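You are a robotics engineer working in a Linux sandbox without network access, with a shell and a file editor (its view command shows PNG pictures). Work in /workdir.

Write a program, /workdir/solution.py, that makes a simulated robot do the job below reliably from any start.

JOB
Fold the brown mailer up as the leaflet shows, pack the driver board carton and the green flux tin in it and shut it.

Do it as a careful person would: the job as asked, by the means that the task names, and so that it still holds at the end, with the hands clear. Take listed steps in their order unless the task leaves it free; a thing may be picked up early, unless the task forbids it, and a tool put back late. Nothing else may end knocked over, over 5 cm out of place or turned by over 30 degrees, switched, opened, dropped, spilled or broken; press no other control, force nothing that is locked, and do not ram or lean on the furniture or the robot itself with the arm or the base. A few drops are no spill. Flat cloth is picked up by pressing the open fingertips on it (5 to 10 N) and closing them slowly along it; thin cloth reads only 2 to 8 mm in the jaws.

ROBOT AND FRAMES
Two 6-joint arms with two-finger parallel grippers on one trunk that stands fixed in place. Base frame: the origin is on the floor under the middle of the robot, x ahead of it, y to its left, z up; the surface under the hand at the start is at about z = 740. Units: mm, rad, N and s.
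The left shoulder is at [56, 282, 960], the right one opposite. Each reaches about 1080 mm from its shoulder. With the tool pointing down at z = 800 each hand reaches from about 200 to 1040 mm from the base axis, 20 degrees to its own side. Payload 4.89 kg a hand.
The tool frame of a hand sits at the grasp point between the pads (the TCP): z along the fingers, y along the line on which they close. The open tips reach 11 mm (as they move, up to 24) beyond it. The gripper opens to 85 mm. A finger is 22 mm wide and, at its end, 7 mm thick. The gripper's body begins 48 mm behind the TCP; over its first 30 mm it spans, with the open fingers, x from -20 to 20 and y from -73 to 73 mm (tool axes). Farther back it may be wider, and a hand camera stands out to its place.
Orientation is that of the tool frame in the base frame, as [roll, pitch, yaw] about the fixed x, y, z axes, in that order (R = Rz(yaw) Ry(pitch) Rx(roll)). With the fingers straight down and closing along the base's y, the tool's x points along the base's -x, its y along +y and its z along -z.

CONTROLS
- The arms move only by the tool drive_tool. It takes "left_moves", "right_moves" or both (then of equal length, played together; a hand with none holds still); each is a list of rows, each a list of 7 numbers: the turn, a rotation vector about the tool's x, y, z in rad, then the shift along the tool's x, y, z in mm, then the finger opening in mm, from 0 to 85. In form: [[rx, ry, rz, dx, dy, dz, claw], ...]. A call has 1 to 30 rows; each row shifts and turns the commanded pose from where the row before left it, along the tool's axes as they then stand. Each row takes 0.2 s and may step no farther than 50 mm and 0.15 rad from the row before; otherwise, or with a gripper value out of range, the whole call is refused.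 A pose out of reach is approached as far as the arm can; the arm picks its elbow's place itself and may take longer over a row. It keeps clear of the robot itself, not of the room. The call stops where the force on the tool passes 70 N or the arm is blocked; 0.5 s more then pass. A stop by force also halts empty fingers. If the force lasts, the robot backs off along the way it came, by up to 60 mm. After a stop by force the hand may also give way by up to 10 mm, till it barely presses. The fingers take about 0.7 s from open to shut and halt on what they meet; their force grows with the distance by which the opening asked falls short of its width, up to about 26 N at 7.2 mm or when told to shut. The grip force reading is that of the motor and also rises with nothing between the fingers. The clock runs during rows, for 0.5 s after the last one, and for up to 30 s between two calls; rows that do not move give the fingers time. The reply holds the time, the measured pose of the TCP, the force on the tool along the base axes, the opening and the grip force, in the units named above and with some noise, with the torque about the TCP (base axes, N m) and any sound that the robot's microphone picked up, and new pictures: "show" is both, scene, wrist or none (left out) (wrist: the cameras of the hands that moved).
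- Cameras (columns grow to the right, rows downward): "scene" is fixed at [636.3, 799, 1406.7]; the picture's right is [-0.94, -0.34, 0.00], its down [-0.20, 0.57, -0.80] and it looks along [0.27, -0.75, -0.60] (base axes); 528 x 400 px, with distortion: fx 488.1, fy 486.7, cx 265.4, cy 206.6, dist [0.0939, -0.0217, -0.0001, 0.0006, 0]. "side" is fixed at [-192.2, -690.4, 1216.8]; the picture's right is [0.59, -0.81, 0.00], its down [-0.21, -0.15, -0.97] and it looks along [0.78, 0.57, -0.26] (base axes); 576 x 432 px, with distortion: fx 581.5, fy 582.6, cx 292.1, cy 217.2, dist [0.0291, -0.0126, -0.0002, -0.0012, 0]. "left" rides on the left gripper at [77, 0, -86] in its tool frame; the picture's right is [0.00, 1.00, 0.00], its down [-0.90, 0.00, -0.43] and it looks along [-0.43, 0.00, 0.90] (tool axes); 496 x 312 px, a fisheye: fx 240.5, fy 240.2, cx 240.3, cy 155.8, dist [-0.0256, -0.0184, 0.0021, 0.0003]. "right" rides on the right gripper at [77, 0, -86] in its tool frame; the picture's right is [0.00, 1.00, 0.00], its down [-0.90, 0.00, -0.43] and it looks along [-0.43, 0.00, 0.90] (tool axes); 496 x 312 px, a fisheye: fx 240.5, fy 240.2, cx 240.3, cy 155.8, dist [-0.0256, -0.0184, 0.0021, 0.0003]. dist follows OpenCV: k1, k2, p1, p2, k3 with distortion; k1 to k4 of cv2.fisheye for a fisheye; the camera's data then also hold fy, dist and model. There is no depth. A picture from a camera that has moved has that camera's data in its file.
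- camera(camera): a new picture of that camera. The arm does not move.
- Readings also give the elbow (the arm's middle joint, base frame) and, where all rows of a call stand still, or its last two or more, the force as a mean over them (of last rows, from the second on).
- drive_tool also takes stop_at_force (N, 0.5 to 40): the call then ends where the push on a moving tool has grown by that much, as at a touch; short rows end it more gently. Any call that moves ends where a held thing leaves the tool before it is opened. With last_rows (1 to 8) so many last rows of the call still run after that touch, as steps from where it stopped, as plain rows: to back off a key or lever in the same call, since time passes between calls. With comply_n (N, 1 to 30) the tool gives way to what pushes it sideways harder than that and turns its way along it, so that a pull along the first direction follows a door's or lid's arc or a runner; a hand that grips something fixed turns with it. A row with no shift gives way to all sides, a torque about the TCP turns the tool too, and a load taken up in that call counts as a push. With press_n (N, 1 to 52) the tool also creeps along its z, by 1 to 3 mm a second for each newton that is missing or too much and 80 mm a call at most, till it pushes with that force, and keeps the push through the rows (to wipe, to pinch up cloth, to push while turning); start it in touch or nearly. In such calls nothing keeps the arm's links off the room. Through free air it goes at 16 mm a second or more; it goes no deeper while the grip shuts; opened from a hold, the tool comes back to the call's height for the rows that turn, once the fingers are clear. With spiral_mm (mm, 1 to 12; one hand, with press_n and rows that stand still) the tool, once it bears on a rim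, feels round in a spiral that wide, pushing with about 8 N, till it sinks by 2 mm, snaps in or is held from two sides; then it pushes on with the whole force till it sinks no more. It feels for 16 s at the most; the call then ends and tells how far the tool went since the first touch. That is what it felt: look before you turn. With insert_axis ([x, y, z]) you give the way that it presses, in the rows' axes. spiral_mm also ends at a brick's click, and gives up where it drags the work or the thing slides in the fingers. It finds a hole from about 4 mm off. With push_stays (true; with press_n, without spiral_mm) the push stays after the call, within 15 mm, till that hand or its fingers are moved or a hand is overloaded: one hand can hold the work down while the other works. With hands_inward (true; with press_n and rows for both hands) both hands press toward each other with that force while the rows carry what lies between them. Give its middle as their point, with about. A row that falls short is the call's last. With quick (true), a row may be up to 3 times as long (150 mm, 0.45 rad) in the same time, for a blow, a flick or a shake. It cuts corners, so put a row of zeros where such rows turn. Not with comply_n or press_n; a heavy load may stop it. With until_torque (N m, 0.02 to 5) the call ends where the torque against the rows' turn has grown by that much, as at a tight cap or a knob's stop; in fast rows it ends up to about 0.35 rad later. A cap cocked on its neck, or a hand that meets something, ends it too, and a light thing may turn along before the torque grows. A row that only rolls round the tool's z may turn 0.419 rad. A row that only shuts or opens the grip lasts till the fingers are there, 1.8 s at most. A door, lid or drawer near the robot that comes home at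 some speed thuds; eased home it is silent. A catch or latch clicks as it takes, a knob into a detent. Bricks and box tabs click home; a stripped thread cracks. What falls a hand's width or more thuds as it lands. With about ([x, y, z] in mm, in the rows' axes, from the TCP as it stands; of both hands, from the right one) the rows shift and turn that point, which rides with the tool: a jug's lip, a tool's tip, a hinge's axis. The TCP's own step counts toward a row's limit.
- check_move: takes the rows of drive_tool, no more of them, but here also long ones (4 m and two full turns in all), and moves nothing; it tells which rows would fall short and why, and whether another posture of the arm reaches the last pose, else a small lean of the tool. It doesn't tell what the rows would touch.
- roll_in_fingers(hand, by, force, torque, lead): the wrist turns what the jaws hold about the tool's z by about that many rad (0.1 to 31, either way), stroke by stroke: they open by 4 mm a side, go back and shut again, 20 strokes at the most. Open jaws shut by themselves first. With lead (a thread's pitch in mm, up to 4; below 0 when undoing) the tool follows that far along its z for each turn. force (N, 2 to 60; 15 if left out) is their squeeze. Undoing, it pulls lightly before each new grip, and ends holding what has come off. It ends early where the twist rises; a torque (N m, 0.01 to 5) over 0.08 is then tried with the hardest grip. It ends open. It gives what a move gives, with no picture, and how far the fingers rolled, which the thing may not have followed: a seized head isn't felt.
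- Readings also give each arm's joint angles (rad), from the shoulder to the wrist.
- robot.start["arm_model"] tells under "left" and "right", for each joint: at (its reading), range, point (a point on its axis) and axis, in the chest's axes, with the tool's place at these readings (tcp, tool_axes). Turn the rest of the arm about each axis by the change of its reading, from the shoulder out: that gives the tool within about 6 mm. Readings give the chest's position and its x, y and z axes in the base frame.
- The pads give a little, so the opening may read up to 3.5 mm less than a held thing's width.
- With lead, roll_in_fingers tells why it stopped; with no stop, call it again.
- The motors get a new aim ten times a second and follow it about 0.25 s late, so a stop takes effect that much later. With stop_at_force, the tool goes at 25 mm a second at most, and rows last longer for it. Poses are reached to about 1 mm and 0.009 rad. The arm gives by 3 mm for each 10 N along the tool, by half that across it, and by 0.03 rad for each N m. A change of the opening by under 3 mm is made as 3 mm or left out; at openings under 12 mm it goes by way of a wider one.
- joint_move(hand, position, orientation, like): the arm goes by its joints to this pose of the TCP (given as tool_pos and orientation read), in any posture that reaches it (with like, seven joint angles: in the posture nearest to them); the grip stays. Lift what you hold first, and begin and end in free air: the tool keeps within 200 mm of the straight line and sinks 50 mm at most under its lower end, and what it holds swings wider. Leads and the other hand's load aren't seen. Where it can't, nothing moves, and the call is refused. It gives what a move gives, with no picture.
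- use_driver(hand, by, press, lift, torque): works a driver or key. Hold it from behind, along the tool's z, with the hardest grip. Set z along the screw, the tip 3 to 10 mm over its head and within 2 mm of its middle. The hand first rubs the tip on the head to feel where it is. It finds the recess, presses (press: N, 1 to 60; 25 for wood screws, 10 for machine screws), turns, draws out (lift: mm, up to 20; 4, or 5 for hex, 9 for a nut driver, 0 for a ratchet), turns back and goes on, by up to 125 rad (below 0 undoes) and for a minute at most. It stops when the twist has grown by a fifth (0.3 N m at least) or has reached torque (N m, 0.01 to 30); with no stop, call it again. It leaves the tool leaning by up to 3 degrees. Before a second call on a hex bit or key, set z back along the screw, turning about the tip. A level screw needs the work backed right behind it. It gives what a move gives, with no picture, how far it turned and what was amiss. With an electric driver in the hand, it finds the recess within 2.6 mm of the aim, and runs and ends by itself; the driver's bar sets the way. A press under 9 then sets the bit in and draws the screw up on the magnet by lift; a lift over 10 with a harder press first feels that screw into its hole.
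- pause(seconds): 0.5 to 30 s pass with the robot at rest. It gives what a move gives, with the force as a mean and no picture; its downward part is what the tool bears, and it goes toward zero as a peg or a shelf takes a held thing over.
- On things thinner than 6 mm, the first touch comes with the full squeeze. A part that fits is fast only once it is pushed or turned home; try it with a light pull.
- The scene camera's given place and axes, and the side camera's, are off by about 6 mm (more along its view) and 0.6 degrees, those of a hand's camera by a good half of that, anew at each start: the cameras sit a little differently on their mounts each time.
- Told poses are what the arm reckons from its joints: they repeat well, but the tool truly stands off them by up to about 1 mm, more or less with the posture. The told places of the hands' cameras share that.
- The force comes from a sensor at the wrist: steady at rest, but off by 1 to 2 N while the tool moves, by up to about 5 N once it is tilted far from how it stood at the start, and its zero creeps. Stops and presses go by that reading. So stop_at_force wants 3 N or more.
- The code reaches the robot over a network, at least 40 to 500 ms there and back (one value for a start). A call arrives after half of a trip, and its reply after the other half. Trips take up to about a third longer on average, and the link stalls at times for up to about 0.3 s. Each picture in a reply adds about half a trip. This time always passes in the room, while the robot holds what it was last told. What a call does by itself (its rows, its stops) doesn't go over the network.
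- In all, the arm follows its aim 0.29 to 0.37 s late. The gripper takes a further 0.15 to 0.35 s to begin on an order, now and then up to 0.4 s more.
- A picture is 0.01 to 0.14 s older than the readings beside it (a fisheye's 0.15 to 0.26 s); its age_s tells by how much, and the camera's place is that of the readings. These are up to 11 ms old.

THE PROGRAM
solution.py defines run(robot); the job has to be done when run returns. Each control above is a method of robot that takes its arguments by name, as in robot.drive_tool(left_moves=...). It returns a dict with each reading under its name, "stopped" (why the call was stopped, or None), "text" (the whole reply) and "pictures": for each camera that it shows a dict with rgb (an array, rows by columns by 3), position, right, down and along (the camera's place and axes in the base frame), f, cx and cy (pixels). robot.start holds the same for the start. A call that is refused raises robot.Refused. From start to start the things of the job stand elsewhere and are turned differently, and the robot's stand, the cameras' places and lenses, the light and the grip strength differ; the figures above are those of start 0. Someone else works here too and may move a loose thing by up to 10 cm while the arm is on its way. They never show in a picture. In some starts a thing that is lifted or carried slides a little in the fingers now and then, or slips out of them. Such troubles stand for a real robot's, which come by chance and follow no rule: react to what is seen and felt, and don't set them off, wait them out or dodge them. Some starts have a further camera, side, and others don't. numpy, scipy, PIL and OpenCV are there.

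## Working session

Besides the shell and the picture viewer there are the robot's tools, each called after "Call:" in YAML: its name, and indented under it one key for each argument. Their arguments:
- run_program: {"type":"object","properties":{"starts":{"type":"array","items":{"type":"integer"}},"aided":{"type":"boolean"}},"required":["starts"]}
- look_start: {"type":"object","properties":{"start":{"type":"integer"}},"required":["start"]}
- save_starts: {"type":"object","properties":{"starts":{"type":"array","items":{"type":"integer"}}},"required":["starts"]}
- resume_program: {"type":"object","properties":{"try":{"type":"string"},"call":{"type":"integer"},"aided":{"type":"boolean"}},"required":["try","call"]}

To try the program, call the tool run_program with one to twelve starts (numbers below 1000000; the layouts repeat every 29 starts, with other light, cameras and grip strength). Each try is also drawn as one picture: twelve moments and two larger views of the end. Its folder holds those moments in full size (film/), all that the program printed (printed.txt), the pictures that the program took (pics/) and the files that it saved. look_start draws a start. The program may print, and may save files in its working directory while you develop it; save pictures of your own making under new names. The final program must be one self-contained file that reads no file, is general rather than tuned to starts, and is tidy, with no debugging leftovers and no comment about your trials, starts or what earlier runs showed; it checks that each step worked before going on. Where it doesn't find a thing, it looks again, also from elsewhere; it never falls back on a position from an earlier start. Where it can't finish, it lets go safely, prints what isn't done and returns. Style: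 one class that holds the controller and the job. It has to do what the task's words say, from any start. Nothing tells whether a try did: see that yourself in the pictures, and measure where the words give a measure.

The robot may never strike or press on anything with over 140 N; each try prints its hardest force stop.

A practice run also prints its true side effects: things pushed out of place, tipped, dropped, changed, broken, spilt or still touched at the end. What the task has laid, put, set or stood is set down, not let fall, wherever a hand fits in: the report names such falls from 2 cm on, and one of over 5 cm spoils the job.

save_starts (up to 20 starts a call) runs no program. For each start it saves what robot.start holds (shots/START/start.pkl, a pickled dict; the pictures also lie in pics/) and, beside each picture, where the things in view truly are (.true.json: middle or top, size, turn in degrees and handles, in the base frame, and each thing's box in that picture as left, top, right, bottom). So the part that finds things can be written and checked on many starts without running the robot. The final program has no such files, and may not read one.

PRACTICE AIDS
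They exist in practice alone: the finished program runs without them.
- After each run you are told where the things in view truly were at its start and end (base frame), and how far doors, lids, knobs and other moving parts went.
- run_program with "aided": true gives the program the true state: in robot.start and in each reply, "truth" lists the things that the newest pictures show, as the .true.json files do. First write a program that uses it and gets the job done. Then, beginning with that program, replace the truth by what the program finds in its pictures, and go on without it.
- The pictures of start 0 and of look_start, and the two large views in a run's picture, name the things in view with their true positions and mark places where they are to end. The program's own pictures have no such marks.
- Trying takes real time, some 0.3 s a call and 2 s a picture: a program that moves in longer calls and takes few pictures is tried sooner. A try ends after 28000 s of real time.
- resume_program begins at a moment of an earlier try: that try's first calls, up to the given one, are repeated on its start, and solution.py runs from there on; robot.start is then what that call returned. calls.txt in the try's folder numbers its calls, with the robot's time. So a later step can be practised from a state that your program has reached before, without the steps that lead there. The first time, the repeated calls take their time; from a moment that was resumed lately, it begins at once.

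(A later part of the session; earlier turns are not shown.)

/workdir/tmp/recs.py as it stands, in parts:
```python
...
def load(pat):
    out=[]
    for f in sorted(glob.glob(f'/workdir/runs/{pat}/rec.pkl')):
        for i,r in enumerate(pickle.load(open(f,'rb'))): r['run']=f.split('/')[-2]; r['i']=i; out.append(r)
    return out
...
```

```bash
cd /workdir && cat dev/lib.py
```

```text
import numpy as np, time
from scipy.spatial.transform import Rotation as Rot
np.set_printoptions(precision=2,suppress=True,linewidth=200)
L,Rr='left','right'
def V(*a): return np.array(a,float)
def unit(v): v=np.array(v,float); return v/np.linalg.norm(v)
def rot(axis,deg): return Rot.from_rotvec(unit(axis)*np.radians(deg)).as_matrix()
X,Y,Z=np.eye(3)
def axes(z,x):
    z=unit(z); x=np.array(x,float); x=unit(x-z*(x@z)); return np.column_stack([x,np.cross(z,x),z])
def tipz(g): return np.sqrt(57.5**2-(g/2-5.7)**2)-33.0
class Far(Exception): pass
class C:
    def __init__(s,r):
        s.r=r; s.last=r.start; s.cmd={}; s.g={}
        for h in(L,Rr):
            s.sync(h); g=r.start[h+'_finger_gap']; s.g[h]=0 if g<6 else min(85,g)
        s.loose={L:True,Rr:True}; s.parts={}; s.B=None; s.read(r.start)
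    def meas(s,h): return np.array(s.last[h+'_tool_pos']),Rot.from_euler('xyz',s.last[h+'_orientation']).as_matrix()
    def sync(s,h): s.cmd[h]=s.meas(h)
    def read(s,o):
        if 'left_tool_pos' in o: s.last=o
        s.now={}
        for t in o.get('truth') or []:
            n=t['name'].replace('brown mailer ','')
            s.parts[n]=t
            if 'now' in t: s.now[n]=t['now']
    def setB(s):
        m=s.parts['brown mailer']; s.B=(V(m['centre'][0],m['centre'][1],740),rot(Z,m['yaw']))
    def W(s,p,R,off=(0,0,0),g=0):
        """pose in blank frame of the tip point (plus tool offset) -> TCP pose"""
        o,Q=s.B; R=Q@R
        return o+Q@np.array(p,float)-R@(V(0,0,tipz(g))+off),R,g
    def out(s,*a):
        with open('log.txt','a') as f: print(*a,file=f)
    def log(s,tag='',hands=(L,Rr)):
        o=s.last; m=s.parts.get('brown mailer'); t=f"[{tag}] {o['clock']:.0f}s"
        f=lambda v,k=1:'('+' '.join(f'{x:.{k}f}' for x in v)+')'
        for h in(L,Rr):
            p,R=s.meas(h); Q=s.B[1] if s.B else np.eye(3); b=s.B[0] if s.B else 0
            t+=' '+h[0].upper()
            if h in hands: t+=f(Q.T@(p+R[:,2]*tipz(o[h+'_finger_gap'])-b))+f"g{o[h+'_finger_gap']:.0f}"
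            if h in hands and np.linalg.norm(p-s.cmd[h][0])>2: t+='e'+f(Q.T@(p-s.cmd[h][0]),0)
            t+='F'+f(Q.T@np.array(o[h+'_ft_force']),1 if h in hands else 0)
        if o['stopped']: t+=' STOP '+str(o['stopped'])[11:80]
        for k in o:
            if 'sound' in k or 'heard' in k: t+=f' {k}={o[k]}'
        sh=lambda n:''.join(w[0] if w!='wing' else 'W' for w in n.split())
        if m:
            d=s.B[1].T@(V(*m['centre'])-s.B[0]); dy=(m['yaw']-np.degrees(np.arctan2(s.B[1][1,0],s.B[1][0,0]))+180)%360-180
            t+=f" |box{f(d,0)}{dy:.0f}"+(f" t{m['tilt']}" if m['tilt'] else '')+' '+' '.join(f'{sh(n)}={a:.0f}' for n,a in sorted(s.now.items()) if abs(a)>0.5)
        s.out(t)
    def move(s,left=None,right=None,step=40,turn=0.13,hold=0,tag=None,**kw):
        paths={h:(p if isinstance(p,list) else [p]) for h,p in((L,left),(Rr,right)) if p is not None}
        n=max(len(p) for p in paths.values()); seq={h:[] for h in paths}; cur={h:(*s.cmd[h],s.g[h]) for h in paths}
        for i in range(n):
            nx={h:p[min(i,len(p)-1)] for h,p in paths.items()}
            rv={h:Rot.from_matrix(cur[h][1].T@nx[h][1]).as_rotvec() for h in paths}
            k=int(max(1,*[np.ceil(max(np.linalg.norm(nx[h][0]-cur[h][0])/step,np.linalg.norm(rv[h])/turn)-1e-6) for h in paths]))
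            for h in paths:
                for j in range(1,k+1):
                    seq[h].append((cur[h][0]+(nx[h][0]-cur[h][0])*j/k,cur[h][1]@Rot.from_rotvec(rv[h]*j/k).as_matrix(),nx[h][2]))
            cur=nx
        for h in paths: seq[h]+=[seq[h][-1]]*hold
        N=len(seq[h])
        for a in range(0,N,30):
            args=dict(kw)
            if a+30<N: args.pop('show',None)
            for h in paths:
                rows=[]; p0,R0=s.cmd[h]
                for p,R,g in seq[h][a:a+30]:
                    rows.append([float(x) for x in(*Rot.from_matrix(R0.T@R).as_rotvec(),*(R0.T@(p-p0)),g)]); p0,R0=p,R
                args[h+'_moves']=rows; s.cmd[h]=(p0,R0); s.g[h]=g
            o=s.r.drive_tool(**args); s.read(o)
            note=o['text'].split(']]')[-1].strip()
            if note and 'as much as was asked' not in note and ('stops so far' not in note or o['stopped']): s.out('   NOTE',note[:400])
            for h in paths:
                if s.loose[h] and np.linalg.norm(s.meas(h)[0]-s.cmd[h][0])<35: s.sync(h)
                s.loose[h]='press_n' in kw
            if not o['stopped'] and 'press_n' not in kw and any(np.linalg.norm(s.meas(h)[0]-s.cmd[h][0])>20 for h in paths):
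                s.log('FAR '+str(tag)); raise Far
            if o['stopped'] or 'press_n' in kw or 'comply_n' in kw:
                for h in paths: s.sync(h)
                if o['stopped']: break
        if tag is not None: s.log(tag,paths)
        if s.parts['brown mailer']['centre'][2]<700: raise Far
        return o
    def rel(s,h,d,g=None,**kw):
        p,R=s.cmd[h]; return s.move(**{h:(p+s.B[1]@np.array(d,float),R,s.g[h] if g is None else g)},**kw)
    def pic(s,*cams):
        for c in cams: o=s.r.camera(camera=c); s.read(o)
        return o
    def wait(s,t,tag=None):
        s.read(s.r.pause(seconds=t))
        if tag is not None: s.log(tag)
    def press(s,h,n=25,tag='press'):
        R=s.cmd[h][1]
        return s.rel(h,[0,0,0],hold=2,press_n=n,push_stays=True,insert_axis=[float(x) for x in R.T@-Z],tag=tag)
def cs(a): return np.cos(np.radians(a)),np.sin(np.radians(a))
def lean(out,a,cam=1):
    """hand leaning toward 'out' by a degrees; cam=1: camera on the out side"""
    out=V(*out,0); c,s=cs(a)
    return axes(-out*s-Z*c,cam*(out*c-Z*s))
TIP=np.array([[sx*11,sy*7.5,0] for sx in(-1,1) for sy in(-1,1)]+[[sx*10,sy*13,-6] for sx in(-1,1) for sy in(-1,1)],float)
def hand(d,cam):
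    """d: from tip to wrist; cam: side on which the camera stands"""
    return axes(-unit(d),cam)
def tilt(out,a): 
    c,s=cs(a); return unit(V(*out,0))*s+Z*c
def touch(p,n,R,gap=1.5):
    """tip centre when the tip rests on the plane through p with normal n"""
    return V(*p)+n*(gap+np.max(-(TIP@R.T)@n))
SIDE={L:-1,Rr:1}
OTHER={L:Rr,Rr:L}
def az(a,lean_): return tilt(cs(a),lean_)
def polar(th,r,n):
    c,s=cs(th); return r*c+n*s,1.5+r*s-n*c
def lean2(lx,ly,roll=0):
    a=np.hypot(lx,ly)+1e-9; return rot((-ly,lx,1e-9),a)@hand(Z,rot(Z,roll)@-Y)
def off(R,n): return np.max(-(TIP@R.T)@n)+1.5
class J(C):
    def ready(s,h,z=150):
        k=SIDE[h]; return s.W([k*190,-40,z],lean2(k*35,0))
    def hold(s,h,x,y,R,n=25,pre=None,**kw):
        p=touch((x,y,3),Z,R,3)
        s.move(**{h:(pre or [])+[s.W(p+Z*70,R),s.W(p+Z*15,R),s.W(p,R)]},**kw)
        s.press(h,n)
    def lift(s,h,z=75):
        p,R=s.cmd[h]; return (p+Z*z,R,s.g[h])
    def see(s,tag='see'):
        s.pic('scene'); s.log(tag,())
    def slide(s,h,dy):
        R=s.cmd[h][1]
        s.rel(h,[0,dy,0],step=5,hold=1,press_n=15,push_stays=True,insert_axis=[float(x) for x in R.T@-Z],tag='slide')
    def back(s,first=True):
        S=hand(az(-73,66),-Z); P=lambda a:hand(az(180,55),V(0,*cs(min(a*1.2,90))))
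        def peg(a,x=-58):
            u,z=polar(a,190,np.interp(a,[15,40,100],[44,29,15])); return s.W([x,56.5+u,z],P(a))
        def on(a,r=44,x=35,lx=-18,n=0):
            R=lean2(lx,np.interp(a,[90,125,160],[30,14,0]),90); c,sn=cs(a); u,z=polar(a,r,off(R,V(0,sn,-c))+n); return s.W([x,56.5+u,z],R)
        if first:
            s.move(left=[s.W([-150,150,120],lean2(-35,0,80)),s.W([-105,243,70],P(0)),s.W([-100,243,17],P(0))],right=[s.W([110,-140,150],hand(az(-60,35),-Y)),s.W([30,-95,60],S),s.W([30,-95,16],S)],tag='pre')
            s.move(right=s.W([30,-95,-7],S),step=6,tag='seesaw')
            s.move(left=s.W([-58,243,17],P(0)),step=15,tag='under')
            s.move(right=[s.W([30,-95,25],S),s.W([76,-23,45],S),s.W(touch((76,-23,3),Z,S,3),S)],step=14)
            s.press(Rr,25)
            s.move(left=[peg(a) for a in range(20,91,7)],tag='90')
        s.move(left=[peg(a) for a in np.linspace(97,132,5)]+[on(130,150,-30,-28),on(128,100,0,-20),on(126)],step=25,tag='slid')
        s.move(left=[on(a) for a in np.linspace(131,152,5)],tag='152'); s.see()
        s.move(right=s.lift(Rr,15),tag='up')
        s.move(right=[s.W([110,-135,35],S),s.W([40,-140,-20],lean2(5,-65))],tag='out')
        s.move(left=[on(154),on(154,n=-10)],step=5,hold=18,tag='held')
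        s.move(left=[on(150,n=3),on(125),on(100,n=5),on(90,110,n=30)]); s.see('back')
    def front(s):
        def peg(a,n=0):
            R=lean2(np.interp(a,[60,150],[5,20]),np.interp(a,[0,60,150],[-65,-58,-5])); c,sn=cs(a)
            u,z=polar(a,42,off(R,V(0,-sn,-c))+n+np.interp(a,[0,30],[8,0])); return s.W([40,-56.5-u,z],R)
        H=lean2(-10,-23)
        s.move(right=peg(0,4),left=[s.W([-130,130,230],lean2(-30,10,70)),s.W([-190,40,210],lean2(-30,-10,20)),s.W([-100,-20,170],H)],tag='pre')
        s.hold(L,-35,31,H)
        s.move(right=[peg(a) for a in np.linspace(5,146,17)],tag=146); s.see()
        s.move(left=[s.W([-42,8,75],H),s.W([-110,-10,150],lean2(-35,-10))])
        s.move(right=[peg(154),peg(154,-10)],step=5,hold=18,tag='held'); s.see()
        s.move(right=[peg(150,3),peg(125),peg(100,3),peg(85,20)]); s.see('front')
    def ear(s,h,sy,top=152,t=2):
        k=SIDE[h]
        def peg(a,n=0,r=38,z=16):
            R=lean2(k*50,sy*np.interp(a,[0,90],[15,0])); c,sn=cs(a); n+=off(R,V(k*sn,sy*c,0))
            return s.W([k*(90+r*c+n*sn),sy*(58-r*sn+n*c),z],R)
        s.move(**{h:[peg(-25,10,85,70),peg(-25,10,75),peg(-25,8)]},tag='pre')
        s.move(**{h:[peg(a) for a in np.linspace(-20,top,15)]},hold=int(t*5),tag=top); s.see()
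        s.move(**{h:[peg(a) for a in np.linspace(top-15,60,5)]+[peg(60,25,38,30),peg(60,60,38,70)]}); s.see('ear')
    def side(s,h,ln=14,first=True):
        k=SIDE[h]
        def up(a,n=0,y=-38,r=106):
            R=lean2(k*np.interp(a,[0,45,95],[58,55,30]),-5,k*np.interp(a,[35,95],[0,90])); c,sn=cs(a)
            u,z=polar(a,r,off(R,V(k*sn,0,-c))+n+np.interp(a,[0,40],[9,0])); return s.W([k*(93+u),y,z],R)
        def over(a,n=0):
            R=lean2(k*np.interp(a,[0,90,140],[30,15,0]),-3,k*90); c,sn=cs(a); n+=off(R,V(k*c,0,sn)); r=np.interp(a,[0,60,120],[48,44,53])
            return s.W([k*(np.interp(a,[0,90,180],[93,89,86.1])-r*sn+n*c),np.interp(a,[0,120],[-36,-20]),59.7+r*c+n*sn],R)
        if first:
            p,R,g=up(0,5,-45,145)
            s.move(**{h:[(p+Z*90,R,g),(p,R,g)]},tag='pre')
            s.move(**{h:[up(0,5)]+[up(a) for a in np.linspace(0,90,12)]},step=20,tag='90'); s.see()
        R=lean2(-k*ln,-3,k*90)
        s.move(**{h:[over(a) for a in np.linspace(10,135,12)]+[s.W([k*47,-12,18],R),s.W([k*55,-8,10],R)]},step=15,tag='low'); s.see()
        s.move(**{h:s.W([k*76,-8,14],R)},step=4,tag='pre'); s.see()
        s.rel(h,[0,0,0],hold=10,press_n=26,push_stays=True,insert_axis=[float(x) for x in s.cmd[h][1].T@s.B[1]@unit([k,0,0.2])],tag='push'); s.see()
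        s.move(**{h:s.W([k*40,-8,25],R)})
        R=lean2(k*5,-3,k*90)
        s.move(**{h:[s.W([k*55,0,75],R),s.W([k*80,5,72],R),s.W([k*80,5,64],R)]},step=20,tag='top')
        s.rel(h,[0,0,0],hold=8,press_n=28,tag='click'); s.see()
        s.rel(h,[0,0,40],tag='off'); s.see()
    def pinch(s,h,ly=-26,y=-9):
        k=SIDE[h]; R=lean2(0,ly)
        s.move(**{h:[s.W([k*89.5,y-38,110],R,g=45),s.W([k*89.5,y,29],R,g=45)]},tag='around')
        s.move(**{h:s.W([k*89.5,y,24],R,g=0)},hold=3,tag='pinch'); s.see()
    def flap(s,h,top=108):
        k=SIDE[h]; R0=lean2(k*40,0,-k*90); G=V(0,57.5,59.5)
        def at(a,g,d=0,r=24):
            b=rot(X,-np.interp(a,[50,105],[0,9])); Q=b@rot(X,a); p,R,_=s.W(G+b@V(0,0,109.5)+Q@(V(k*48,0,r)-R0[:,2]*d),Q@R0); return p,R,g
        s.move(**{h:[s.W([k*150,-20,200],lean2(k*35,0,0),g=40),at(0,40,70),at(0,40)]},tag='around')
        s.move(**{h:at(0,0)},hold=3,tag='pinch')
        s.move(**{h:[at(a,0) for a in np.linspace(7,top,15)]},hold=10,tag=top); s.see()
        s.move(**{h:[at(a,0) for a in np.linspace(top-7,60,7)]+[at(58,24)]},hold=3,tag='open')
        s.move(**{h:at(58,24,70)},tag='flap'); s.see()
    def carry(s,h,x,y,yaw=-90):
        o,Q=s.B; o2,Q2=V(x,y,740),rot(Z,yaw); p,R=s.cmd[h]; D=Q2@Q.T
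        s.B=(o2,Q2); s.move(**{h:(o2+D@(p-o),D@R,s.g[h])},step=15,tag='carry')
    def wing(s,h,top=174,t=3):
        k=SIDE[h]
        def peg(a,n=0,r=32,z=87):
            R=lean2(k*np.interp(a,[0,90,170],[55,55,35]),np.interp(a,[0,90,170],[15,-10,-42])); c,sn=cs(a); n+=off(R,V(k*sn,c,0))
            return s.W([k*(82+r*c+n*sn),58-r*sn+n*c,z],R)
        s.move(**{h:[peg(40,30,110,170),peg(0,15,85),peg(0,10)]},tag='pre')
        s.move(**{h:[peg(a) for a in np.linspace(0,top,17)]},tag=top); s.see()
        s.move(**{h:peg(top,-8)},hold=int(t*5),tag='held'); s.see()
        s.move(**{h:[peg(a) for a in np.linspace(top-10,80,7)]+[peg(80,50)]}); s.see('wing')
    def letgo(s,h):
        p,R=s.cmd[h]
        s.move(**{h:(p,R,36)},hold=3)
        s.move(**{h:(p-R[:,2]*95,R,36)},tag='free')
    def ledge(s,h,n=25):
        k=SIDE[h]; R=lean2(k*25,0,k*90)
        s.move(**{h:[s.W([k*125,-20,120],R),s.W([k*99,0,75],R),s.W([k*99,0,62],R)]},tag='ledge'); s.press(h,n)
    def shut(s,h,th=112,r=35):
        k=SIDE[h]; y0=57
        def pose(A,B):
            d=B-A; R=lean2(0,-np.degrees(np.arctan2(d[2],d[1])),k*90); g=np.linalg.norm(d); return s.W((A+B)/2,R,g=g)
        def vee(a,t,slack=0):
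            c,sn=cs(a); fc,fs=cs(a-t); A=V(0,y0-109.5*c-r*fc+1.5*fs+np.clip(fs*37,0,7.5),59.5+109.5*sn+r*fs+1.5*fc)
            u=V(0,*cs(np.interp(a,[22,60,90],[26,8,0]))); n=V(0,sn,c)
            return pose(A,A+u*((1.5+slack-(A-V(0,y0,59.5))@n)/(u@n)))
        p,R,g=vee(90,45,12)
        s.move(**{h:[s.W([k*90,-40,235],lean2(k*15,0,k*60),g=g),(p+Z*30,R,g),(p,R,g)]},tag='pre')
        s.move(**{h:[vee(90,t,np.interp(t,[45,90,th],[12,8,1])) for t in np.linspace(52,th,9)]},tag='flap'); s.see()
        for A in(np.linspace(86,50,10),[47,44,41,38,35,32],[30,28,26],[24,22,20]):
            s.move(**{h:[vee(a,th) for a in A]},step=5,tag=A[-1]); s.see()
        s.move(**{h:pose(V(0,-56,72),V(0,-15,84))},step=4,tag='fwd'); s.see()
        s.move(**{h:pose(V(0,-68,66),V(0,-19,74))},step=4,tag='fwd'); s.see()
        s.move(**{h:pose(V(0,-74,48),V(0,-25,56))},step=4,hold=10,tag='down'); s.see()
        s.move(**{h:pose(V(0,-74,68),V(0,-25,76))},step=4,tag='up'); s.see()
        s.move(**{h:pose(V(0,-90,108),V(0,-41,116))},step=10,tag='up'); s.see()
```

```bash
cd /workdir && cat dev/e5.py && cat dev/dry.py && cat go.sh lg.sh && cat tmp/off.py tmp/recs.py
```

```text
import pickle
EDGE={824:590,710:590,771:640,785:640,805:590,707:590,730:590,797:590,770:590,754:640,851:590,724:640,777:640,758:640,718:590,746:590,738:590,825:640,783:640,810:640,691:590,887:590,756:640,794:590,788:640,731:590}
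def eye(pos,at,head=0,g=85,a=13):
    R=axes(V(*at)-V(*pos),-V(*cs(head),0))@rot(Y,a); return V(*pos)-R@V(77,0,-86),R,g
def run(robot):
    s=J(robot); rec=[]
    def snap(tag,*cams):
        for c in cams:
            o=s.pic(c); rec.append(dict(tag=tag,cam=c,pic=o['pictures'][c],truth=o.get('truth'),o={k:v for k,v in o.items() if k.startswith(('left','right'))}))
        pickle.dump(rec,open('rec.pkl','wb'))
    s.setB(); e=EDGE.get(round(s.B[0][0]),640); Q0=rot(Z,-90)
    RH={h:Q0@lean2(SIDE[h]*15,-15) for h in(L,Rr)}
    tip=lambda h,p,z:(V(p[0],p[1],743+z+off(RH[h],Z)-1.5)-RH[h][:,2]*tipz(0),RH[h],0)
    def stroke(P,step):
        s.move(**{h:[tip(h,P[h][0],60),tip(h,P[h][0],3)] for h in P})
        kw=dict(press_n=10,push_stays=True,insert_axis=[float(x) for x in RH[L].T@-Z]) if len(P)==1 else dict(press_n=10,push_stays=True)
        s.move(**{h:tip(h,P[h][0],0) for h in P},hold=3,**kw)
        s.move(**{h:[(s.cmd[h][0]+V(*(p-P[h][0]),0),RH[h],0) for p in P[h][1:]] for h in P},step=step,hold=2,**kw)
        s.move(**{h:s.lift(h,40) for h in P})
    park=(V(560,-200,900),RH[Rr],0)
    s.move(right=park)
    for it in range(9):
        s.setB(); o,Q=s.B; yaw=np.degrees(np.arctan2(Q[1,0],Q[0,0])); d=(-90-yaw+180)%360-180
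        c=(o+Q@V(0,20,0))[:2]; goal=V(e+130,220) if abs(d)>20 else V(e+63,195); t=goal-c
        if abs(d)<1.1 and abs(t[0])<2 and abs(t[1])<5: break
        if np.linalg.norm(t)>30:
            m=t/0.63; a=c-(m-t)/2; stroke({L:[a,a+m]},8); what=f'shift {t.round()}'
        else:
            w=np.clip(d/0.45,-100,100); m=t/0.63; m*=min(1,20/(np.linalg.norm(m)+1e-9)); n=int(abs(w)/4)+2
            stroke({h:[c-m*.2+m*k-SIDE[h]*110*V(*cs(90+w*(k-.5))) for k in np.linspace(0,1,n)] for h in(L,Rr)},8); what=f'turn {d:.0f} w{w:.0f} t{t.round()}'
        m=V(*goal,740)+[30,0,0]
        s.move(left=eye(m+[-60,0,400],m,0,0),right=park); snap('look',L)
        s.out(it,what,f'-> {s.last["clock"]:.0f}s'); s.setB(); o,Q=s.B
        s.out(((o+Q@V(0,20,0))[:2]-c).round(),round((np.degrees(np.arctan2(Q[1,0],Q[0,0]))-yaw+180)%360-180))
    m=V(e+95,195,740)
    for dp,hd in [((-60,0,400),0),((0,-70,380),90),((-20,0,330),0),((0,70,380),-90)]:
        s.move(left=eye(m+dp,m,hd,0)); snap('cal',L)
    s.log('end')
"""dry run of solution.py: follows the rows with IK, flags rows out of reach"""
import sys,runpy,numpy as np,os
sys.path.insert(0,'/workdir/dev')
from kin import ARM
from scipy.spatial.transform import Rotation as Rot
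c=[float(x) for x in sys.argv[1:4]] or [682,185]
class Fake:
    class Refused(Exception): pass
    def __init__(s):
        s.q={h:ARM[h].at.copy() for h in ARM}; s.P={h:ARM[h].fk(s.q[h])[:2] for h in ARM}; s.g={h:85. for h in ARM}; s.t=0; s.n=0; s.start=s.o()
    def o(s):
        o=dict(stopped=None,text='',clock=s.t,pictures=dict(left=None,right=None,scene=None),truth=[dict(name='brown mailer',centre=[*c[:2],741],yaw=c[2] if len(c)>2 else -90,tilt=0),dict(name='driver board carton',centre=[734,-98,748],yaw=-85),dict(name='green flux tin',centre=[921,-22,748],yaw=0)])
        for h in ARM:
            o[h+'_tool_pos']=s.P[h][0]; o[h+'_orientation']=Rot.from_matrix(s.P[h][1]).as_euler('xyz'); o[h+'_finger_gap']=s.g[h]; o[h+'_ft_force']=[0,0,0]; o[h+'_moment']=[0,0,0]; o[h+'_grasp_force']=0
        return o
    def drive_tool(s,**kw):
        s.n+=1
        for h in ARM:
            bad=None; sing=9
            for i,r in enumerate(kw.get(h+'_moves') or []):
                assert np.linalg.norm(r[:3])<=0.1501 or np.linalg.norm(r[:2])<1e-6,r; assert np.linalg.norm(r[3:6])<=50
                p,R=s.P[h]; s.P[h]=(p+R@r[3:6],R@Rot.from_rotvec(r[:3]).as_matrix()); s.g[h]=r[6]
                s.q[h],e=ARM[h].ik(*s.P[h],s.q[h]); sing=min(sing,abs(np.sin(s.q[h][4])),abs(np.sin(s.q[h][2])))
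                if e>2 and not bad: bad=(i,round(e),s.q[h].round(2),s.P[h][0].round())
            if os.environ.get("Q") and kw.get(h+"_moves"): print(s.n,h,s.q[h].round(2),round(sing,2))
            if bad or sing<0.3:
                f=sys._getframe(1); w=[]
                while f: w.append(f'{f.f_code.co_name}:{f.f_lineno}'); f=f.f_back
                print('call',s.n,h,'BAD' if bad else 'sing',bad or round(sing,2),w[1:3])
        s.t+=0.2*len(kw.get('left_moves') or kw.get('right_moves'))+0.7
        return s.o()
    def camera(s,**kw): return s.o()
    def pause(s,seconds): s.t+=seconds; return s.o()
os.chdir('/tmp'); r=Fake(); runpy.run_path('/workdir/solution.py')['run'](r); np.set_printoptions(precision=2); print('dry ok',r.n,'calls',round(r.t),'s')
cat dev/lib.py "$@" > solution.py; python3 dev/dry.py; date +%T
date +%T; d=$(ls -d runs/*|tail -1); echo $d; cat $d/log.txt
import sys,json,pickle,time; sys.path.insert(0,'/workdir/tmp')
from recs import *
src=open('/workdir/src/a_head.py').read()+'''
class M:
    def __init__(s):
        s.state={n:0.0 for n in PANELS}; s.state.update({(h,i):0.0 for h in SIDE for i in range(6)},x=780,y=190,yaw=-90); s.table_tint={}; s.robot=s
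    def camera(s,camera): return dict(pictures={camera:s.pic})
    def measured(s,h): return np.array(s.o[h+'_tool_pos']),Rotation.from_euler('xyz',s.o[h+'_orientation']).as_matrix()
    def gap(s,h): return s.o[h+'_finger_gap']
    def view(s,r):
        s.pic=c=r['pic']; s.o=r['o']
        if 'left_tool_pos' not in s.o:
            h=r['cam']; A=np.column_stack([c['right'],c['down'],c['along']])@np.array([[0,1,0],[-0.9023,0,-0.431],[-0.431,0,0.9023]]); g=0 if r['run'][2]=='4' or r['i']==4 else 85
            s.o={h+'_tool_pos':c['position']-A@CAMERA_AT,h+'_orientation':Rotation.from_matrix(A).as_euler('xyz'),h+'_finger_gap':g,OTHER[h]+'_tool_pos':[0,0,2000],OTHER[h]+'_orientation':[3.14,0,0],OTHER[h]+'_finger_gap':0}
        return s.picture(r['cam'])
'''+open('/workdir/src/c_see.py').read()
exec(src); np.set_printoptions(precision=1,suppress=True,linewidth=200)
T=json.load(open('/workdir/tmp/truth.json'))
def true_pose(tr):
    d={t['name']:t for t in tr}; m=d['brown mailer']; return m['centre'][0],m['centre'][1],m['yaw']
def draw(m,v):
    im=cv2.resize(v['rgb'],None,fx=2,fy=2,interpolation=cv2.INTER_CUBIC); im[cv2.resize(v['known'],None,fx=2,fy=2)<0.5,2]=160
    for rim in panel_rims(m.state): cv2.polylines(im,[np.int32((project(v,rim[:,0],m.state)*2+0.5)*16)],True,(255,0,255),1,cv2.LINE_AA,4)
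    return im
POSE=dict(x=30,y=30,yaw=10)
def MOUNT(*hs): return {(h,i):(3 if i<3 else 0.35) for h in hs for i in range(6)}
import pickle,glob,numpy as np,cv2
def load(pat):
    out=[]
    for f in sorted(glob.glob(f'/workdir/runs/{pat}/rec.pkl')):
        for i,r in enumerate(pickle.load(open(f,'rb'))): r['run']=f.split('/')[-2]; r['i']=i; out.append(r)
    return out
def sheet(ims,cols,path='/workdir/tmp/m.png',k=1):
    ims=[cv2.resize(i,None,fx=k,fy=k,interpolation=cv2.INTER_AREA if k<1 else cv2.INTER_CUBIC) for i in ims]
    ims+=[ims[0]*0]*(-len(ims)%cols); cv2.imwrite(path,np.vstack([np.hstack(ims[i:i+cols]) for i in range(0,len(ims),cols)])[...,::-1])
```

```bash
cd /workdir && cat dev/kin.py dev/geo.py && cat dev/e4.py dev/e3.py | head -80; python3 -c "
import json;t=json.load(open('tmp/truth.json'));print(type(t)); 
import pickle;s=pickle.load(open('shots/0/start.pkl','rb'));print(s.keys());print(s['arm_model']['left'])"
```

```text
import numpy as np,pickle
from scipy.spatial.transform import Rotation as Rot
class Arm:
    def __init__(s,m):
        k=[0,1,3,4,5,6]
        s.at=np.array(m['at'])[k]; s.rng=np.array(m['range'])[k]; s.pt=np.array(m['point'])[k]+[0,0,960]; s.ax=np.array(m['axis'])[k]
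        s.ax/=np.linalg.norm(s.ax,axis=1)[:,None]
        s.tcp=np.array(m['tcp'])+[0,0,960]; s.R=Rot.from_matrix(np.array(m['tool_axes']).T).as_matrix()
    def fk(s,q):
        R=np.eye(3); t=np.zeros(3); P=[];A=[]
        for i in range(6):
            P.append(R@s.pt[i]+t); A.append(R@s.ax[i])
            Q=Rot.from_rotvec(s.ax[i]*(q[i]-s.at[i])).as_matrix()
            t=R@(s.pt[i]-Q@s.pt[i])+t; R=R@Q
        return R@s.tcp+t,R@s.R,np.array(P),np.array(A)
    def ik(s,p,R,q=None,n=60):
        q=(s.at if q is None else q).copy()
        for _ in range(n):
            t,Q,P,A=s.fk(q); e=np.r_[p-t,200*Rot.from_matrix(R@Q.T).as_rotvec()]
            if np.linalg.norm(e)<0.05: break
            J=np.c_[np.cross(A,t-P),200*A].T
            d=J.T@np.linalg.solve(J@J.T+100*np.eye(6),e); q=q+d*min(1,0.3/np.abs(d).max())
            q=np.clip(q,s.rng[:,0],s.rng[:,1])
        return q,np.linalg.norm(e)
st=pickle.load(open('/workdir/shots/0/start.pkl','rb'))
ARM={h:Arm(st['arm_model'][h]) for h in('left','right')}
import numpy as np,sys
sys.path.insert(0,'/workdir/dev')
from lib import *
from kin import ARM
def mir(P,sx=1,sy=1): return np.array(P,float)*[sx,sy]
def rect(x0,x1,y0,y1): return np.array([[x0,y0],[x1,y0],[x1,y1],[x0,y1]],float)
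EAR=[[90,60],[143,60],[143,97],[118,113],[90,113]]
WING=[[82+49*np.sin(a),167-49*np.cos(a)] for a in np.linspace(0,np.pi/2,6)]+[[131,202],[82,218]]
PAN={'base':(None,None,None,rect(-93,93,-56.5,56.5)),
 'fw':('base',(0,-56.5),-X,rect(-90,90,-114.5,-56.5)),'bw':('base',(0,56.5),X,rect(-90,90,56.5,114.5)),
 'l':('bw',(0,114.5),X,rect(-82,82,114.5,224)),'tf':('l',(0,224),X,np.array([[-78,224],[78,224],[78,264],[64,278],[-64,278],[-78,264]],float))}
for c,k in(('l',-1),('r',1)):
    a=-k*Y
    PAN[c+'fe']=('fw',(k*90,0),a,mir(EAR,k,-1)); PAN[c+'be']=('bw',(k*90,0),a,mir(EAR,k,1)); PAN[c+'lW']=('l',(k*82,0),a,mir(WING,k))
    PAN[c+'ow']=('base',(k*93,0),a,mir(rect(93,151.2,-57.5,57.5),k)); PAN[c+'wt']=(c+'ow',(k*151.2,0),a,mir(rect(151.2,158.1,-56,56),k))
    PAN[c+'iw']=(c+'wt',(k*158.1,0),a,mir([[158.1,-54],[217,-51],[217,51],[158.1,54]],k))
def frames(ang):
    T={'base':(np.eye(3),V(0,0,1.5))}
    for n,(p,h,a,P) in PAN.items():
        if p:
            R,t=T[p]; Q=rot(a,ang.get(n,0)); h=V(*h,0); T[n]=(R@Q,t+R@(h-Q@h))
    return T
def pdist(pts,P):
    """signed distance of points (panel coords) to the prism"""
    q=pts[:,:2]; A=P; B=np.roll(P,-1,0); e=B-A
    s=np.sign(np.sum(A[:,0]*B[:,1]-A[:,1]*B[:,0]))
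    d=q[:,None]-A; t=np.clip((d*e).sum(-1)/(e*e).sum(-1),0,1)
    dd=np.linalg.norm(d-t[...,None]*e,axis=-1).min(1)
    ins=((e[:,0]*d[...,1]-e[:,1]*d[...,0])*s>=0).all(1); dd=np.where(ins,-dd,dd); dz=np.abs(pts[:,2])-1.5
    return np.where((dd<0)&(dz<0),np.maximum(dd,dz),np.hypot(np.maximum(dd,0),np.maximum(dz,0)))
def box(x0,x1,y0,y1,z0,z1,h=4):
    f=lambda a,b:np.linspace(a,b,max(2,int(abs(b-a)/h)+1)); G=np.stack(np.meshgrid(f(x0,x1),f(y0,y1),f(z0,z1),indexing='ij'),-1)
    m=np.ones(G.shape[:3],bool); m[1:-1,1:-1,1:-1]=False; return G[m]
_c={}
def cloud(g):
    g=round(g)
    if g in _c: return _c[g]
    t=tipz(g); o={}
    for s,n in((1,'+'),(-1,'-')):
        f=[box(-11,11,g/2,g/2+7.5,t-37.5,t,2.5),box(-10,10,g/2+7,g/2+13,t-37,t-6,2.5)]
        o['pad'+n]=np.vstack(f)*[1,s,1]
        k=[]; w=62+11*g/85
        for z in np.arange(-78,t-33,4.):
            yo=np.interp(z,[-78,-65,t-45,t-33],[w-8,w,g/2+27,g/2+13]); yi=np.interp(z,[-60,t-45],[8,g/2+2])
            k.append(box(-19,19,yi,yo,z,z+.1) if z<t-42 else box(-13,13,yi,yo,z,z+.1))
        o['link'+n]=np.vstack(k)*[1,s,1]
    a=np.linspace(0,2*np.pi,40); cyl=lambda r,z0,z1:np.array([[r*np.cos(u),r*np.sin(u),z] for u in a for z in np.arange(z0,z1+.1,6)])
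    o['body']=np.vstack([box(-20,20,-40,40,-95,-46),cyl(38,-140,-80),box(-54,-30,-17,17,-122,-75)])
    o['cam']=np.vstack([box(63,99,-22,22,-115,-76),box(30,65,-15,15,-125,-105)])
    o['wrist']=cyl(42,-290,-140)
    _c[g]=o; return o
def tcp(p,R,g=0,off=(0,0,0)): return np.array(p,float)-R@(V(0,0,tipz(g))+off),R,g
def clear(pose,ang,E=32,lim=12,other=None):
    p,R,g=pose; T=frames(ang); out=[]
    for part,c in cloud(g).items():
        w=c@R.T+p
        for n,(Q,t) in T.items():
            d=pdist((w-t)@Q,PAN[n][3]).min()
            if d<lim: out.append((d,part,n))
        dy=-E-w[:,1]; dz=w[:,2]; d=np.where((dy<0)&(dz<0),np.maximum(dy,dz),np.hypot(np.maximum(dy,0),np.maximum(dz,0))).min()
        if d<lim: out.append((d,part,'TABLE'))
    if other is not None:
        from scipy.spatial import cKDTree
        a=np.vstack(list(cloud(g).values()))@R.T+p; b=np.vstack(list(cloud(other[2]).values()))@other[1].T+other[0]
        d=cKDTree(a[::3]).query(b[::3])[0].min()
        if d<60: out.append((d,'','HAND'))
    best={}
    for d,part,n in sorted(out):
        best.setdefault((part[:3]=='pad',n),(d,part,n))
    return ' '.join(f'{part}/{n}:{d:.0f}' for d,part,n in best.values())
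def reach(h,poses,c=(672,180),q=None):
    Q=rot(Z,-90); out=[]
    for p,R,g in poses:
        q,e=ARM[h].ik(V(*c,740)+Q@p,Q@R,q,150); out.append((round(e,1),np.round(q,2)))
    return out
def gap(pose,ang,name):
    p,R,g=pose; Q,t=frames(ang)[name]; w=np.vstack(list(cloud(g).values()))@R.T+p
    return pdist((w-t)@Q,PAN[name][3]).min()
def margin(pose,states,skip=(),E=42,sub=2):
    p,R,g=pose; C=cloud(g); m=(99,'')
    pads=np.vstack([C['pad+'],C['pad-']])[::sub]@R.T+p; rest=np.vstack([c for k,c in C.items() if k[:3]!='pad'])[::sub]@R.T+p
    for ang in states:
        for n,(Q,t) in frames(ang).items():
            for w,k in((rest,'rest'),(pads,'pad')):
                if k=='pad' and n in skip: continue
                q=(w-t)@Q; q=q[np.abs(q[:,2])<m[0]+2]
                if len(q):
                    d=pdist(q,PAN[n][3]).min()
                    if d<m[0]: m=(round(d,1),k+'/'+n)
    dy=-E-rest[:,1]; dz=rest[:,2]; d=np.where((dy<0)&(dz<0),np.maximum(dy,dz),np.hypot(np.maximum(dy,0),np.maximum(dz,0))).min()
    return min(m,(round(d,1),'table'))
def ori(a,ln,roll):
    """roll 0: camera toward the robot"""
    R=hand(az(a,ln),-Y if abs(cs(a)[1])*cs(ln)[1]<0.9 else -Z); return R@rot(Z,roll)
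def handgap(a,b):
    from scipy.spatial import cKDTree
    A=np.vstack(list(cloud(a[2]).values()))[::4]@a[1].T+a[0]; B=np.vstack(list(cloud(b[2]).values()))[::4]@b[1].T+b[0]
    return round(cKDTree(A).query(B)[0].min())
def place(f,ang,name,R,g=0,n0=45):
    for n in np.arange(n0,0,-1.):
        P=tcp(f(n),R,g)
        if gap(P,ang,name)<0.5: break
    return P,n
def search(f,bounds,n=400,top=5,seed=0):
    rg=np.random.default_rng(seed); b=np.array(bounds,float); res=[]
    for i in range(n):
        if i<n//2: x=rg.uniform(b[:,0],b[:,1])
        else:
            res.sort(key=lambda r:-r[0][0]); x=np.clip(res[rg.integers(6)][1]+rg.normal(size=len(b))*(b[:,1]-b[:,0])*0.07,b[:,0],b[:,1])
        res.append((f(*x),x))
    res.sort(key=lambda r:-r[0][0])
    for r,x in res[:top]: print('  ',[float(v) if not isinstance(v,str) else v for v in r],np.round(x))
def run(robot):
    s=J(robot); s.pic('scene'); s.setB()
    s.move(right=s.W([170,-20,120],lean2(35,-10,30)))
    s.ledge(Rr); s.letgo(L); s.see()
    s.move(left=s.W([-130,-70,190],lean2(-10,-15,-30),g=36))
    s.shut(L)
    s.wait(5); s.see(); s.pic('left')
def run(robot):
    s=J(robot); s.pic('scene'); s.setB()
    s.move(left=s.lift(L,25),right=s.lift(Rr,0))
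    s.front()
    s.setB(); s.hold(L,-30,0,lean2(-45,-4))
    s.move(right=[s.W([60,-120,60],lean2(20,-40)),s.W([170,-110,70],lean2(40,-20))])
    s.ear(Rr,-1); s.ear(Rr,1)
<class 'dict'>
dict_keys(['stopped', 'text', 'clock', 'left_tool_pos', 'left_orientation', 'left_ft_force', 'left_moment', 'left_finger_gap', 'left_grasp_force', 'left_joint angles', 'left_elbow', 'right_tool_pos', 'right_orientation', 'right_ft_force', 'right_moment', 'right_finger_gap', 'right_grasp_force', 'right_joint angles', 'right_elbow', 'chest position', 'chest axes', 'pictures', 'arm_model'])
{'at': [0.02862, 0.14329, 0.0, 1.72002, 1.86244, 1.57045, 0.02775], 'range': [[-2.96706, 2.96706], [-1.65806, 1.95477], [0.0, 0.0], [0.03491, 2.86234], [-1.15192, 4.76475], [-2.96706, 2.96706], [-3.05433, 3.05433]], 'point': [[60.0, 420.0, 0.0], [56.1, 282.1, 0.0], [56.1, 282.1, 0.0], [120.5, 411.3, 420.6], [495.7, 400.5, 307.6], [492.0, 273.6, 307.6], [591.9, 270.7, 207.5]], 'axis': [[0.0, 0.0, -1.0], [0.0286, 0.9996, 0.0], [0.0, 0.0, 0.0], [0.0286, 0.9996, 0.0], [-0.0286, -0.9996, 0.0], [0.9996, -0.0286, -0.001], [0.001, 0.0003, 1.0]], 'slides': [False, False, False, False, False, False, False], 'tcp': [591.8, 270.6, 65.5], 'tool_axes': [[-1.0, 0.001, 0.001], [0.0009, 1.0, -0.0003], [-0.001, -0.0003, -1.0]]}
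```

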